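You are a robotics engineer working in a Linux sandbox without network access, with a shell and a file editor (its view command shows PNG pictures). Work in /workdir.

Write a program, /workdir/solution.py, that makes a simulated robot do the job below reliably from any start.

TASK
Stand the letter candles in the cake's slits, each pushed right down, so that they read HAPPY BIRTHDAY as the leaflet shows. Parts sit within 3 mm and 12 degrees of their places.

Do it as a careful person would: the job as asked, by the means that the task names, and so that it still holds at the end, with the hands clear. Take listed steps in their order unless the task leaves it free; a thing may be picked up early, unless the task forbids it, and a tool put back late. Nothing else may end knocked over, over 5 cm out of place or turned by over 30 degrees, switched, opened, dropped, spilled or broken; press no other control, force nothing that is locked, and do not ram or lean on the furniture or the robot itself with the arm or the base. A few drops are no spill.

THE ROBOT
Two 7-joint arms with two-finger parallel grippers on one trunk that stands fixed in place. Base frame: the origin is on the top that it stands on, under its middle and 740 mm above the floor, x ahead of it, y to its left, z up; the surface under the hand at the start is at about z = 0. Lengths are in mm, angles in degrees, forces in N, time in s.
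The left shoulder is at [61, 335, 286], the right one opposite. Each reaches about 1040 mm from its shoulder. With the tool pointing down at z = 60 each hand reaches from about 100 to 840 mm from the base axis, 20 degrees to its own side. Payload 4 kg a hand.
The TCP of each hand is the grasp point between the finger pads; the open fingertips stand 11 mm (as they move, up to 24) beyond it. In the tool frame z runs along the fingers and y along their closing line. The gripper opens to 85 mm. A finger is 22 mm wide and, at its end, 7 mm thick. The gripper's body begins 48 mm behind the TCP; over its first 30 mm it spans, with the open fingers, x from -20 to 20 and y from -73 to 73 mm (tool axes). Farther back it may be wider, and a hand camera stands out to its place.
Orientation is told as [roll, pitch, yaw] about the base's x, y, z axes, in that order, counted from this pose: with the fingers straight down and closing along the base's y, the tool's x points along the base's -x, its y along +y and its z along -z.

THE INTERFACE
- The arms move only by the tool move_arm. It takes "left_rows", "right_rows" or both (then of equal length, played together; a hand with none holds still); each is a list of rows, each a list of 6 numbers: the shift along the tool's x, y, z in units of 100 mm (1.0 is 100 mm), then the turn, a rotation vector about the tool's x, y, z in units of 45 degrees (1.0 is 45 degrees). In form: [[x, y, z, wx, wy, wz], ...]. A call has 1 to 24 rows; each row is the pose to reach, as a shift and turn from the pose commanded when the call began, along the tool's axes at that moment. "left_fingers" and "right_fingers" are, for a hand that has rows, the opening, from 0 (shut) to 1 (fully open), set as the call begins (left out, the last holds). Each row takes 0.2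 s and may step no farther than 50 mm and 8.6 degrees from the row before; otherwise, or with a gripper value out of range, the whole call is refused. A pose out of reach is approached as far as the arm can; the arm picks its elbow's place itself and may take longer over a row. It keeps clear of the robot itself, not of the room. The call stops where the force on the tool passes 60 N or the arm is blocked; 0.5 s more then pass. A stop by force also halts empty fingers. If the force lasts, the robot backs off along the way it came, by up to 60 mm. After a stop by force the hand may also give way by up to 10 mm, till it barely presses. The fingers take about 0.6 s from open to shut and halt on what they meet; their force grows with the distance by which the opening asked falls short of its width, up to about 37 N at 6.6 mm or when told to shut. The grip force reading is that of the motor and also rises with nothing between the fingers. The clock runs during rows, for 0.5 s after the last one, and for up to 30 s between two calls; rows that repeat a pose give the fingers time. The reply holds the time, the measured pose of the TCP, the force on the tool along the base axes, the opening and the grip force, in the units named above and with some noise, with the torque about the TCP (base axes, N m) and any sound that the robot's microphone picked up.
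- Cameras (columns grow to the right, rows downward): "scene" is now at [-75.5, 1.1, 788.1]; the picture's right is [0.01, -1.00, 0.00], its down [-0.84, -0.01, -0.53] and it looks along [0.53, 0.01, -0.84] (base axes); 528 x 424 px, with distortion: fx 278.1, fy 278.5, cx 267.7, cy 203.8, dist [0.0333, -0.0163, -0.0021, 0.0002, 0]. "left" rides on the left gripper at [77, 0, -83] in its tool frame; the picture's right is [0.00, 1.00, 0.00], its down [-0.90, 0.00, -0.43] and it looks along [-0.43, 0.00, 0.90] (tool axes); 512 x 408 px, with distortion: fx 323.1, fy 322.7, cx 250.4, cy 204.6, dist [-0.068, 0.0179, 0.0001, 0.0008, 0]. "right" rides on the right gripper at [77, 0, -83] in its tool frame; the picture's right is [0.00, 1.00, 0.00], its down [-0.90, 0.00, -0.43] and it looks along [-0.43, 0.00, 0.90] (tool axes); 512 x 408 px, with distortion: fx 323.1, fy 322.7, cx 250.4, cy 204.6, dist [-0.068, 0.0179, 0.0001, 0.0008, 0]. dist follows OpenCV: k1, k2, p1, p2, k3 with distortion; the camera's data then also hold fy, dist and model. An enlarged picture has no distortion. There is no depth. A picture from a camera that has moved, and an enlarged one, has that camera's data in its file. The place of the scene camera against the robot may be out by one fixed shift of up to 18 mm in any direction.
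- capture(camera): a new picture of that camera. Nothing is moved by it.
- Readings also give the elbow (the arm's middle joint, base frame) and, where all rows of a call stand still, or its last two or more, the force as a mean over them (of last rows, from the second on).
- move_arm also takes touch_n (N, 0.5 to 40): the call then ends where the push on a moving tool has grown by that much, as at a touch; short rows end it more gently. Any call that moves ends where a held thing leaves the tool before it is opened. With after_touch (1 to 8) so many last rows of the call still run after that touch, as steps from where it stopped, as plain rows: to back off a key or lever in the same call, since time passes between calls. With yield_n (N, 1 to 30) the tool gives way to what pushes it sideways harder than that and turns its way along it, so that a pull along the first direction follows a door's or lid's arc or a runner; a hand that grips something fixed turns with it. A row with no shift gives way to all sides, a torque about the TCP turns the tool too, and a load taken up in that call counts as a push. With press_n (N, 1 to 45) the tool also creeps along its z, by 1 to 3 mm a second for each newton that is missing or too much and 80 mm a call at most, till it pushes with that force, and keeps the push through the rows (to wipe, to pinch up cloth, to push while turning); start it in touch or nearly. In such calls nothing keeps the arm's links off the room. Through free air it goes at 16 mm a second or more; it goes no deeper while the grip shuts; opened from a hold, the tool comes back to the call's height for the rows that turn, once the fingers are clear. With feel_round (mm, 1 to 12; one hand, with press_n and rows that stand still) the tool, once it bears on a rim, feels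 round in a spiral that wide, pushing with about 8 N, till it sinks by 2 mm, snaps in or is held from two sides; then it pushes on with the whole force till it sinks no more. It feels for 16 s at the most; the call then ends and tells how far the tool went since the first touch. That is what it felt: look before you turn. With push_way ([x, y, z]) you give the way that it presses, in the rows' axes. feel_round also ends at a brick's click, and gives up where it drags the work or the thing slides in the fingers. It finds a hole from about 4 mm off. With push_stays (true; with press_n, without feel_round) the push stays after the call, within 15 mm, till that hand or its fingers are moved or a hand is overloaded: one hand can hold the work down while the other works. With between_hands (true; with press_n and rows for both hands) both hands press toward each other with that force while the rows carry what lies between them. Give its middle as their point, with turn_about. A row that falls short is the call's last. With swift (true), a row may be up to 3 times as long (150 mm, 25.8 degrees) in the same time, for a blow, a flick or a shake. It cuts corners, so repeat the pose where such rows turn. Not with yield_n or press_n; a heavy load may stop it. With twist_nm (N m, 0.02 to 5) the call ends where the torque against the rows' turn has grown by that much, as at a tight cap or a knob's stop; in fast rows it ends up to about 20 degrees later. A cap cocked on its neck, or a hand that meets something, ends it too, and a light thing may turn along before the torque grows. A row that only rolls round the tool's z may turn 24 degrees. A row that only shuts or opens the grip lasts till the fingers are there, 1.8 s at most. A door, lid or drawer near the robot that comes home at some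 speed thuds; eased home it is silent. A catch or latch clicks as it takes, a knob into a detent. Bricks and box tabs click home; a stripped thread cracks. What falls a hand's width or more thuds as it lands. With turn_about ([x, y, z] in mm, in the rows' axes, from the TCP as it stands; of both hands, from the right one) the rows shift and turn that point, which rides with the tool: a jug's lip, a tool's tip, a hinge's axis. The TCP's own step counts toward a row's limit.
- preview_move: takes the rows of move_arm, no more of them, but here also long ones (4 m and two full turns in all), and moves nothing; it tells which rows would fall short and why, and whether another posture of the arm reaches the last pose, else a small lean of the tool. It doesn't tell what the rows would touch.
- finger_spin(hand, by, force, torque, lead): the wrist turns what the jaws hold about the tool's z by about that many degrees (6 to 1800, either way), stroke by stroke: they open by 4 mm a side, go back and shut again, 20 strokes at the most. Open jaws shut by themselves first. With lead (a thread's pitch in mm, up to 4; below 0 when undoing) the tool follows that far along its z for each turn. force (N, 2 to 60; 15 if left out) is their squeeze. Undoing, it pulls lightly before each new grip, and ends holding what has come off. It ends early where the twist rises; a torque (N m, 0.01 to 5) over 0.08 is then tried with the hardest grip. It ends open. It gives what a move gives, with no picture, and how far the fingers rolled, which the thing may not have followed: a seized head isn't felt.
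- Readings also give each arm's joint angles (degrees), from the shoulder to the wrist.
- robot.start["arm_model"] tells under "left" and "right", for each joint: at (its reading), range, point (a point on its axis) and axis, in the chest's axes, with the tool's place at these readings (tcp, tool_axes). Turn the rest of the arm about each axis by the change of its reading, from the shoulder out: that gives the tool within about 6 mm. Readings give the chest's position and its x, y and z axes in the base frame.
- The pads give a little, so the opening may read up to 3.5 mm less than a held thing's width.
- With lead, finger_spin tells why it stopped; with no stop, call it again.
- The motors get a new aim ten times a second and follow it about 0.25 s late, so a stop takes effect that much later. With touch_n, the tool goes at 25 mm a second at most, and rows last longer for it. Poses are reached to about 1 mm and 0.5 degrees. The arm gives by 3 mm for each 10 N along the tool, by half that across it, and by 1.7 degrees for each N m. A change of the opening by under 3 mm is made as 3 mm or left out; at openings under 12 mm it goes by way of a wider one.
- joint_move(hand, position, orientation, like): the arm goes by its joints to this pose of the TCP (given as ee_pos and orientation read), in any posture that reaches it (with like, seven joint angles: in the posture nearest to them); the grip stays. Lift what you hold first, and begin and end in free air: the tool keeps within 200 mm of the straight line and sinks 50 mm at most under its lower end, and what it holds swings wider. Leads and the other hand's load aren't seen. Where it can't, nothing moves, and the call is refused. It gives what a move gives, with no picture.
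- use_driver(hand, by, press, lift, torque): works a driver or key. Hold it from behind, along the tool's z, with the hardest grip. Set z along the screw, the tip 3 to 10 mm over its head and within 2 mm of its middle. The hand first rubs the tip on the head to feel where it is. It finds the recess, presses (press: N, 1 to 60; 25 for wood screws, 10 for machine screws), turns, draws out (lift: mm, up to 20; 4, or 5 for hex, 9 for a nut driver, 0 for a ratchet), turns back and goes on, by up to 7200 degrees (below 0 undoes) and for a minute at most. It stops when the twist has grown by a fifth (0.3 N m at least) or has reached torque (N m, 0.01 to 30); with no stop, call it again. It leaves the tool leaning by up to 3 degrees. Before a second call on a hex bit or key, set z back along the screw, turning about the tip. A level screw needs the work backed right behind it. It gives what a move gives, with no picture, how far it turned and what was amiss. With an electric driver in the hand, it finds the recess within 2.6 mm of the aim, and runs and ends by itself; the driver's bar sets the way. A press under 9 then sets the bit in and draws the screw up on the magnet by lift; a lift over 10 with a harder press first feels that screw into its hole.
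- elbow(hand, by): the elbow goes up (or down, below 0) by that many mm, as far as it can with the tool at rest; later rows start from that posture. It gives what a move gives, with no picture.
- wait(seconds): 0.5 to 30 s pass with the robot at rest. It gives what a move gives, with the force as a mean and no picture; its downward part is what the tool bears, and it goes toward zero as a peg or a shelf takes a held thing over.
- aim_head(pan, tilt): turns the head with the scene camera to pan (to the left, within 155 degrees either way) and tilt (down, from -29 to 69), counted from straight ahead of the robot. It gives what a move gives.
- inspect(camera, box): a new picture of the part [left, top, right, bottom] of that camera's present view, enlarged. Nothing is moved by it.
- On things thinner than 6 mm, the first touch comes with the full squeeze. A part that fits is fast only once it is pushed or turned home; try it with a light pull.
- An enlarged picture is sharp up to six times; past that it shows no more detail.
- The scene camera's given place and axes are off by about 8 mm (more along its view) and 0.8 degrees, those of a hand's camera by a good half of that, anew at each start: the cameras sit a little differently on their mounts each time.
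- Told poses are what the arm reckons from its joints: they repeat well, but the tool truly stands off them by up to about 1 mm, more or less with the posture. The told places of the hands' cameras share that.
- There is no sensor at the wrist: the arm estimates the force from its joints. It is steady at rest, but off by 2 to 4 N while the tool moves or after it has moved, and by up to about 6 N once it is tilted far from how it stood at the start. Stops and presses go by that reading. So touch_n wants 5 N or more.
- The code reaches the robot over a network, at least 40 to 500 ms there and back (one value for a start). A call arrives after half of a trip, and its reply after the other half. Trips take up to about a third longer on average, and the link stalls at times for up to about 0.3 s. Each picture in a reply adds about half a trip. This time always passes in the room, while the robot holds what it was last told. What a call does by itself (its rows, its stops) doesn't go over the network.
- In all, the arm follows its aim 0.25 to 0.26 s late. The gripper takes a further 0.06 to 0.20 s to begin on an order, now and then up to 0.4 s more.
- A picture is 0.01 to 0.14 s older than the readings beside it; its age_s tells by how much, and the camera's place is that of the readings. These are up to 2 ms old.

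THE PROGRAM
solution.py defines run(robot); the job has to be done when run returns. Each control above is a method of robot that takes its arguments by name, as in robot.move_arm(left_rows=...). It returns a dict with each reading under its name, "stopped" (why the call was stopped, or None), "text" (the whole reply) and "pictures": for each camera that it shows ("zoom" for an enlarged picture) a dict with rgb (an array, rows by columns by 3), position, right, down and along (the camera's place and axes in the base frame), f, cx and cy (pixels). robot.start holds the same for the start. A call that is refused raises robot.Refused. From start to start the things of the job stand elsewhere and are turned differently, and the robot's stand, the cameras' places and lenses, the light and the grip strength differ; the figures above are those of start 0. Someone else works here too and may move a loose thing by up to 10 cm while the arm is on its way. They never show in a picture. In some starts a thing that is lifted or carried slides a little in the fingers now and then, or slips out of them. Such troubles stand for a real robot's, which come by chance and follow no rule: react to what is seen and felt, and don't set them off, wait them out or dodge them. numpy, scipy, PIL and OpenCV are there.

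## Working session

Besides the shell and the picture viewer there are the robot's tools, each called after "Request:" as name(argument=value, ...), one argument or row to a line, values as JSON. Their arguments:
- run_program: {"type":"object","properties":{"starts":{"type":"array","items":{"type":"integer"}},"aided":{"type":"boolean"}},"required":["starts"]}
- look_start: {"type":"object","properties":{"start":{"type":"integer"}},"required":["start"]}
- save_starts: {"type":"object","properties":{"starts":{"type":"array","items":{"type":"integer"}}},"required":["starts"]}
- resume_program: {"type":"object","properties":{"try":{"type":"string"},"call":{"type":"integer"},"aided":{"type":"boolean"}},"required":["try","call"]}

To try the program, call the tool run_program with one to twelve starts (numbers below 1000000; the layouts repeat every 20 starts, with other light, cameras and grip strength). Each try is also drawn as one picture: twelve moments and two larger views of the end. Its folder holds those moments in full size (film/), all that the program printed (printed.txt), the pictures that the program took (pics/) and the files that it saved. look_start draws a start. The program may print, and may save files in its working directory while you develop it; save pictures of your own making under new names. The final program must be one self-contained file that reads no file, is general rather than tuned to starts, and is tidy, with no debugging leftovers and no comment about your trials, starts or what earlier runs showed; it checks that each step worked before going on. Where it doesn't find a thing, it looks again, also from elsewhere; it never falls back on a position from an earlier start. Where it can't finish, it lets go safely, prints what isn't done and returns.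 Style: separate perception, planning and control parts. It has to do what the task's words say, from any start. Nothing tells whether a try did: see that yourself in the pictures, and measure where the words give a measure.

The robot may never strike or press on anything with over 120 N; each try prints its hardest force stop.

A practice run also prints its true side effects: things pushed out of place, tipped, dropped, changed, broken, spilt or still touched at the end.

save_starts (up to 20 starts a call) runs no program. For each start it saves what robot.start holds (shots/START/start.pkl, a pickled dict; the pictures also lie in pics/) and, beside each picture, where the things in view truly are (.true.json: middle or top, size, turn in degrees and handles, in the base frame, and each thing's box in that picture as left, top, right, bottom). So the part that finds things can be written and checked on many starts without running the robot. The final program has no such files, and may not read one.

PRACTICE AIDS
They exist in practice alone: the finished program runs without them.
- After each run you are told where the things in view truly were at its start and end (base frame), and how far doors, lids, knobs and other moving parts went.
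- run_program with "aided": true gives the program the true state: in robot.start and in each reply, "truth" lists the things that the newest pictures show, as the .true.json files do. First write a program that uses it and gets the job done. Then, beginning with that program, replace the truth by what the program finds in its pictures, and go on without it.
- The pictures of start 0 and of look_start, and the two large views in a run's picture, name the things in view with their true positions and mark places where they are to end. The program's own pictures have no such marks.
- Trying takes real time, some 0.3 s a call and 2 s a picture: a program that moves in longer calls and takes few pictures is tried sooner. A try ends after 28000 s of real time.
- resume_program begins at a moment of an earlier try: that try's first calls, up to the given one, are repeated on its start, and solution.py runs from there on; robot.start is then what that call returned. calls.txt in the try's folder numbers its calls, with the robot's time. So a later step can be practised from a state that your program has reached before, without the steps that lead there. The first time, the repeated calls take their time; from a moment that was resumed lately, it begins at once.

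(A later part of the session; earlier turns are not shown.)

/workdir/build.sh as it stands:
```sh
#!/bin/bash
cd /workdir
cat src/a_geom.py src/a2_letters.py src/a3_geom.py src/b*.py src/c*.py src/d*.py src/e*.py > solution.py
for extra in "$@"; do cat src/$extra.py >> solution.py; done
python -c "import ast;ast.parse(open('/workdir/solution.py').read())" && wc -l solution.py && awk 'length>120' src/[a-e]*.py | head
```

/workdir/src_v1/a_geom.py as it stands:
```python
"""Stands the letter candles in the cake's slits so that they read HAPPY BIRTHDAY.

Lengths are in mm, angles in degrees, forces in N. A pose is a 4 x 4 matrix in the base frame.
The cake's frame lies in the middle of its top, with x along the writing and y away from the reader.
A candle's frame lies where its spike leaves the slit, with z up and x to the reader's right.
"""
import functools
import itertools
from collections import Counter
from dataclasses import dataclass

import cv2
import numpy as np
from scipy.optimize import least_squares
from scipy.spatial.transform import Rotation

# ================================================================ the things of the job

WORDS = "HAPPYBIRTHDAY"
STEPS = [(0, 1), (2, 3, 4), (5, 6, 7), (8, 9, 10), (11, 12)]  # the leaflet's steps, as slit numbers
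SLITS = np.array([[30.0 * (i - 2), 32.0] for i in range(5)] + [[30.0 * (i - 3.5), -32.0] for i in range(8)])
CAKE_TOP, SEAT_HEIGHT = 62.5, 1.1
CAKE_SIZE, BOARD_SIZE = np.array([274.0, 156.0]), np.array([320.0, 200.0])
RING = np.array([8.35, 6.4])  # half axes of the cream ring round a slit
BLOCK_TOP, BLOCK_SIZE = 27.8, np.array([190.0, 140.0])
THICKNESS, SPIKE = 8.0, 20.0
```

```bash
cd /workdir && ./build.sh z_dev z_lose z_move
```

```text
1550 solution.py
```

Request:
run_program(
  starts=[11,8,14,17],
  aided=true,
)

```text
start 11: the program ran to its end; ended at 1437 s after 815 calls; force stops 0; side effects: none; picture: runs/022_start11/film.png
truly, at the start (base frame, mm): birthday cake middle [338.0, -116.0, 34.0], turned -92.0 degrees; red letter candle middle [338.0, 243.0, 34.0], turned -90.0 degrees; yellow letter candle middle [338.0, 199.0, 34.0], turned -90.0 degrees; pink letter candle middle [338.0, 155.0, 34.0], turned -90.0 degrees; red letter candle middle [258.0, 243.0, 34.0], turned -90.0 degrees; blue letter candle middle [258.0, 199.0, 34.0], turned -90.0 degrees; orange letter candle middle [258.0, 155.0, 34.0], turned -90.0 degrees; yellow letter candle middle [325.0, -397.0, 34.0], turned -94.0 degrees; white letter candle middle [322.0, -441.0, 34.0], turned -94.0 degrees; purple letter candle middle [319.0, -485.0, 34.0], turned -94.0 degrees; orange letter candle middle [316.0, -528.0, 34.0], turned -94.0 degrees; teal letter candle middle [245.0, -391.0, 34.0], turned -94.0 degrees; green letter candle middle [242.0, -435.0, 34.0], turned -94.0 degrees; candle leaflet middle [576.0, 160.0, 133.0], turned -88.0 degrees; light switch rocker middle [685.0, 270.0, 453.0], turned to 7.0 degrees (shut -7.0, open 7.0);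 icing leaflet middle [587.0, -353.0, 133.0], turned -90.0 degrees
truly, at the end (base frame, mm): birthday cake middle [338.0, -116.0, 34.0], turned -92.0 degrees; red letter candle middle [372.0, -58.0, 70.0], turned -92.0 degrees; yellow letter candle middle [370.0, -147.0, 70.0], turned -92.0 degrees; pink letter candle middle [308.0, -71.0, 70.0], turned -92.0 degrees; green letter candle middle [368.0, -178.0, 70.0], turned -92.0 degrees; red letter candle middle [306.0, -130.0, 70.0], turned 88.0 degrees; blue letter candle middle [310.0, -10.0, 70.0], turned -92.0 degrees; orange letter candle middle [283.0, 43.0, 12.0], turned -81.0 degrees; yellow letter candle middle [370.0, -117.0, 70.0], turned -92.0 degrees; white letter candle middle [305.0, -161.0, 70.0], turned -92.0 degrees; purple letter candle middle [282.0, 174.0, 32.0], turned 5.0 degrees; orange letter candle middle [372.0, -88.0, 70.0], turned -91.0 degrees; teal letter candle middle [307.0, -100.0, 70.0], turned -92.0 degrees; green letter candle middle [303.0, -220.0, 70.0], turned -92.0 degrees; walnut candle block middle [279.0, -458.0, 14.0], turned -94.0 degrees; teal t-shirt middle [379.0, -755.0, 35.0], its own corners (two of the hem, then the upper outer ends) [[460.0, -760.0, 2.0], [384.0, -778.0, 1.0], [363.0, -657.0, 1.0], [440.0, -828.0, 3.0]], the middle of its top edge [287.0, -703.0, 2.0], 17% lying open
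truly, parts that move: light switch rocker turns from -7 (shut) to 7 (open) degrees: 7 at the start, 7 to 7 on the way, 7 at the end
49 dev: cake belief moved 19 -1
60 Looking again: the slit for the H is not where it was.
93 dev: letting go of A [311.   41.1  44.8]
95 Looking again: the candle is not in the fingers.
120 There is no room yet to take the fallen A.
120 dev: cake belief moved 12 -2
133 Looking again: the slit for the A is not where it was.
226 dev: block belief moved 15 4
238 dev: letting go of I [ 315.8 -437.8   31.5]
240 Looking again: the candle is not in the fingers.
265 There is no room yet to take the fallen A.
265 dev: block belief moved 39 -1
267 Looking again: the R is not where it stood.
328 There is no room yet to take the fallen A.
408 dev: letting go of H [298.2 -82.2  58.9]
410 Looking again: the candle is not in the fingers.
437 Looking again: the fingers didn't shut on the candle as they should.
463 There is no room yet to take the fallen A.
657 Looking again: the fingers didn't shut on the candle as they should.
677 Looking again: the fingers didn't shut on the candle as they should.
702 Looking again: the fingers didn't shut on the candle as they should.
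719 Looking again: the I is not where it stood.
738 Looking again: the fingers didn't shut on the candle as they should.
763 Looking again: the fingers didn't shut on the candle as they should.
790 Looking again: the fingers didn't shut on the candle as they should.
813 Looking again: the fingers didn't shut on the candle as they should.
815 Not done: I (slit 7), A (slit 12).

start 8: the program ran to its end; ended at 1094 s after 585 calls; force stops 0; side effects: none; picture: runs/022_start8/film.png
truly, at the start (base frame, mm): birthday cake middle [256.0, -73.0, 34.0], turned -73.0 degrees; red letter candle middle [288.0, 293.0, 34.0], turned -90.0 degrees; yellow letter candle middle [288.0, 249.0, 34.0], turned -90.0 degrees; pink letter candle middle [288.0, 205.0, 34.0], turned -90.0 degrees; green letter candle middle [288.0, 161.0, 34.0], turned -90.0 degrees; red letter candle middle [208.0, 293.0, 34.0], turned -90.0 degrees; blue letter candle middle [208.0, 249.0, 34.0], turned -90.0 degrees; orange letter candle middle [208.0, 205.0, 34.0], turned -90.0 degrees; yellow letter candle middle [265.0, -319.0, 34.0], turned -87.0 degrees; white letter candle middle [268.0, -363.0, 34.0], turned -87.0 degrees; purple letter candle middle [270.0, -407.0, 34.0], turned -87.0 degrees; orange letter candle middle [273.0, -451.0, 34.0], turned -87.0 degrees; teal letter candle middle [185.0, -324.0, 34.0], turned -87.0 degrees; green letter candle middle [188.0, -368.0, 34.0], turned -87.0 degrees; icing leaflet middle [537.0, -303.0, 133.0], turned -90.0 degrees; candle leaflet middle [517.0, 145.0, 133.0], turned -91.0 degrees
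truly, at the end (base frame, mm): birthday cake middle [256.0, -73.0, 34.0], turned -73.0 degrees; red letter candle middle [269.0, -6.0, 70.0], turned -73.0 degrees; yellow letter candle middle [287.0, -63.0, 70.0], turned -73.0 degrees; pink letter candle middle [212.0, -40.0, 70.0], turned -73.0 degrees; green letter candle middle [304.0, -121.0, 70.0], turned -73.0 degrees; red letter candle middle [230.0, -96.0, 70.0], turned -73.0 degrees; blue letter candle middle [194.0, 18.0, 70.0], turned -73.0 degrees; orange letter candle middle [248.0, -154.0, 70.0], turned -73.0 degrees; yellow letter candle middle [295.0, -92.0, 70.0], turned -73.0 degrees; white letter candle middle [265.0, -257.0, 12.0], turned -73.0 degrees; purple letter candle middle [203.0, -11.0, 70.0], turned -73.0 degrees; orange letter candle middle [278.0, -35.0, 70.0], turned -73.0 degrees; teal letter candle middle [221.0, -68.0, 70.0], turned -72.0 degrees; green letter candle middle [257.0, -183.0, 70.0], turned -73.0 degrees; teal t-shirt middle [329.0, -705.0, 35.0], its own corners (two of the hem, then the upper outer ends) [[410.0, -709.0, 2.0], [334.0, -728.0, 1.0], [313.0, -607.0, 1.0], [390.0, -778.0, 3.0]], the middle of its top edge [237.0, -652.0, 2.0], 17% lying open; red tea towel middle [267.0, 446.0, 23.0], its own corners [[150.0, 516.0, 35.0], [175.0, 364.0, 53.0], [369.0, 374.0, 39.0], [386.0, 511.0, 16.0]], 21% lying open
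truly, parts that move: light switch rocker turns from -7 (shut) to 7 (open) degrees: 7 at the start, 7 to 7 on the way, 7 at the end
90 dev: block belief moved 14 -5
115 Looking again: the P is not where it stood.
123 dev: cake belief moved 82 -1
134 Looking again: the slit for the P is not where it was.
143 dev: letting go of P [286.8 -14.2  58.1]
145 Looking again: the candle is not in the fingers.
213 dev: insertion took 17 calls [-4.6 -0.1  6.4]
216 dev: cake belief moved 55 -4
228 Looking again: the slit for the P is not where it was.
260 dev: letting go of R [271.4 154.7  35.2]
262 Looking again: the candle is not in the fingers.
302 REFUSED joint_move it found no way there; nothing moved {'hand': 'right', 'position': [212.00611657969168, -38.01643415985844, 180.0], 'orientation': [0.0, 0.11019350824654982, 107.2298898363599], 'like': [62.57141809802479, 12.753404503109428, -0.0, 118.40474029244827, 0.1027502496130111, 48.920282534240364, -135.40909933797738]}
304 REFUSED joint_move it found no way there; nothing moved {'hand': 'right', 'position': [212.00611657969168, -38.01643415985844, 180.0], 'orientation': [0.0, 0.11019350824654982, 107.2298898363599], 'like': [62.57141809802479, 12.753404503109428, -0.0, 118.40474029244827, 0.1027502496130111, 48.920282534240364, -135.40909933797738]}
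377 dev: letting go of D [ 255.2 -264.1   42.5]
379 Looking again: the candle is not in the fingers.
478 dev: block belief moved 37 -6
482 Looking again: the A is not where it stood.
585 Not done: D (slit 11).

start 14: the program ran to its end; ended at 1236 s after 587 calls; force stops 0; side effects: none; picture: runs/022_start14/film.png
truly, at the start (base frame, mm): birthday cake middle [309.0, -90.0, 34.0], turned 20.0 degrees; red letter candle middle [365.0, 278.0, 34.0], turned -87.0 degrees; yellow letter candle middle [367.0, 235.0, 34.0], turned -87.0 degrees; pink letter candle middle [369.0, 190.0, 34.0], turned -87.0 degrees; green letter candle middle [372.0, 146.0, 34.0], turned -87.0 degrees; red letter candle middle [285.0, 274.0, 34.0], turned -87.0 degrees; blue letter candle middle [287.0, 230.0, 34.0], turned -87.0 degrees; orange letter candle middle [289.0, 186.0, 34.0], turned -87.0 degrees; yellow letter candle middle [368.0, -322.0, 34.0], turned -94.0 degrees; white letter candle middle [365.0, -366.0, 34.0], turned -94.0 degrees; purple letter candle middle [362.0, -410.0, 34.0], turned -94.0 degrees; orange letter candle middle [359.0, -453.0, 34.0], turned -94.0 degrees; teal letter candle middle [288.0, -316.0, 34.0], turned -94.0 degrees; green letter candle middle [285.0, -360.0, 34.0], turned -94.0 degrees; walnut candle block middle [323.0, -385.0, 14.0], turned -94.0 degrees; candle leaflet middle [624.0, 209.0, 133.0], turned -89.0 degrees
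truly, at the end (base frame, mm): birthday cake middle [310.0, -90.0, 34.0], turned 20.0 degrees; red letter candle middle [242.0, -81.0, 70.0], turned -160.0 degrees; yellow letter candle middle [298.0, -60.0, 70.0], turned 20.0 degrees; pink letter candle middle [279.0, -135.0, 70.0], turned 20.0 degrees; green letter candle middle [355.0, -39.0, 70.0], turned 20.0 degrees; red letter candle middle [335.0, -115.0, 70.0], turned 20.0 degrees; blue letter candle middle [222.0, -156.0, 70.0], turned 20.0 degrees; orange letter candle middle [391.0, -94.0, 70.0], turned 20.0 degrees; yellow letter candle middle [364.0, -197.0, 4.0], turned 92.0 degrees; white letter candle middle [363.0, -104.0, 70.0], turned 20.0 degrees; purple letter candle middle [250.0, -146.0, 70.0], turned 20.0 degrees; orange letter candle middle [270.0, -70.0, 70.0], turned 20.0 degrees; teal letter candle middle [307.0, -125.0, 70.0], turned 20.0 degrees; green letter candle middle [419.0, -84.0, 70.0], turned 20.0 degrees; teal t-shirt middle [429.0, -705.0, 35.0], its own corners (two of the hem, then the upper outer ends) [[510.0, -709.0, 2.0], [434.0, -728.0, 1.0], [413.0, -606.0, 1.0], [490.0, -778.0, 3.0]], the middle of its top edge [337.0, -652.0, 2.0], 17% lying open; red tea towel middle [367.0, 446.0, 23.0], its own corners [[250.0, 516.0, 35.0], [275.0, 364.0, 53.0], [469.0, 374.0, 39.0], [486.0, 511.0, 16.0]], 21% lying open
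48 dev: block belief moved 92 1
50 Looking again: the H is not where it stood.
66 dev: letting go of A [ 305.9 -225.5   49. ]
68 Looking again: the candle is not in the fingers.
131 dev: letting go of H [333.2 182.6  37.3]
133 Looking again: the candle is not in the fingers.
196 dev: letting go of P [ 331.4 -186.8   46.2]
198 Looking again: the candle is not in the fingers.
226 Looking again: the fingers can't get at the fallen P.
257 Looking again: the fingers can't get at the fallen P.
288 Looking again: the fingers can't get at the fallen P.
319 Looking again: the fingers can't get at the fallen P.
328 dev: cake belief moved 6 -3
340 Looking again: the slit for the P is not where it was.
362 dev: block belief moved 7 2
384 dev: cake belief moved 37 1
397 Looking again: the slit for the R is not where it was.
587 Not done: P (slit 4).

start 17: the program ran to its end; ended at 1310 s after 687 calls; force stops 0; side effects: none; picture: runs/022_start17/film.png
truly, at the start (base frame, mm): birthday cake middle [338.0, 5.0, 34.0], turned 168.0 degrees; red letter candle middle [399.0, 381.0, 34.0], turned -105.0 degrees; yellow letter candle middle [388.0, 339.0, 34.0], turned -105.0 degrees; pink letter candle middle [376.0, 295.0, 34.0], turned -105.0 degrees; green letter candle middle [365.0, 253.0, 34.0], turned -105.0 degrees; red letter candle middle [321.0, 401.0, 34.0], turned -105.0 degrees; blue letter candle middle [310.0, 358.0, 34.0], turned -105.0 degrees; orange letter candle middle [299.0, 316.0, 34.0], turned -105.0 degrees; yellow letter candle middle [373.0, -250.0, 34.0], turned -91.0 degrees; white letter candle middle [373.0, -294.0, 34.0], turned -91.0 degrees; purple letter candle middle [372.0, -338.0, 34.0], turned -91.0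 degrees; orange letter candle middle [371.0, -382.0, 34.0], turned -91.0 degrees; teal letter candle middle [293.0, -248.0, 34.0], turned -91.0 degrees; green letter candle middle [293.0, -292.0, 34.0], turned -91.0 degrees; candle leaflet middle [630.0, 252.0, 133.0], turned -91.0 degrees; beech candle block middle [343.0, 327.0, 14.0], turned -105.0 degrees
truly, at the end (base frame, mm): birthday cake middle [340.0, 4.0, 34.0], turned 168.0 degrees; red letter candle middle [438.0, 282.0, 4.0], turned -106.0 degrees; yellow letter candle middle [334.0, -27.0, 70.0], turned 168.0 degrees; pink letter candle middle [390.0, 26.0, 70.0], turned 168.0 degrees; green letter candle middle [274.0, -14.0, 70.0], turned 168.0 degrees; red letter candle middle [392.0, -40.0, 70.0], turned 168.0 degrees; blue letter candle middle [449.0, 14.0, 70.0], turned 168.0 degrees; orange letter candle middle [273.0, 51.0, 70.0], turned 168.0 degrees; yellow letter candle middle [304.0, -21.0, 70.0], turned 168.0 degrees; white letter candle middle [303.0, 45.0, 70.0], turned 167.0 degrees; purple letter candle middle [420.0, 20.0, 70.0], turned 168.0 degrees; orange letter candle middle [363.0, -33.0, 70.0], turned 168.0 degrees; teal letter candle middle [361.0, 32.0, 70.0], turned 168.0 degrees; green letter candle middle [244.0, 58.0, 70.0], turned 168.0 degrees; red tea towel middle [367.0, 546.0, 23.0], its own corners [[250.0, 616.0, 35.0], [275.0, 464.0, 53.0], [469.0, 474.0, 39.0], [486.0, 611.0, 16.0]], 21% lying open; blue washing tub middle [368.0, 542.0, 33.0], turned -90.0 degrees
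60 dev: letting go of A [361.8 -91.5  57.7]
62 Looking again: the candle is not in the fingers.
109 REFUSED joint_move it found no way there; nothing moved {'hand': 'left', 'position': [360.0349550845022, -33.56673819449825, 180.00000000000006], 'orientation': [-7.951386703658792e-16, -0.050785394695738756, -12.51144808478898], 'like': [50.489224556268354, 28.913164340258444, 0.0, 92.70988036315877, 0.03671632300035372, 58.33692898712596, 142.0029611953685]}
121 Looking again: the left arm fell short.
149 dev: letting go of H [397.5 282.9  36.1]
151 Looking again: the candle is not in the fingers.
315 dev: block belief moved 33 -2
320 Looking again: the B is not where it stood.
396 dev: cake belief moved 16 0
409 Looking again: the slit for the D is not where it was.
453 dev: block belief moved 78 -2
456 Looking again: the T is not where it stood.
496 dev: letting go of T [ 307.7 -190.8   35.2]
498 Looking again: the candle is not in the fingers.
574 dev: cake belief moved 18 3
586 Looking again: the slit for the Y is not where it was.
687 Not done: H (slit 10).
```

```bash
cd /workdir && ./build.sh && cp solution.py my/solution_v3.py && rm -rf src_v3 && cp -r src src_v3
```

```text
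1444 solution.py
```

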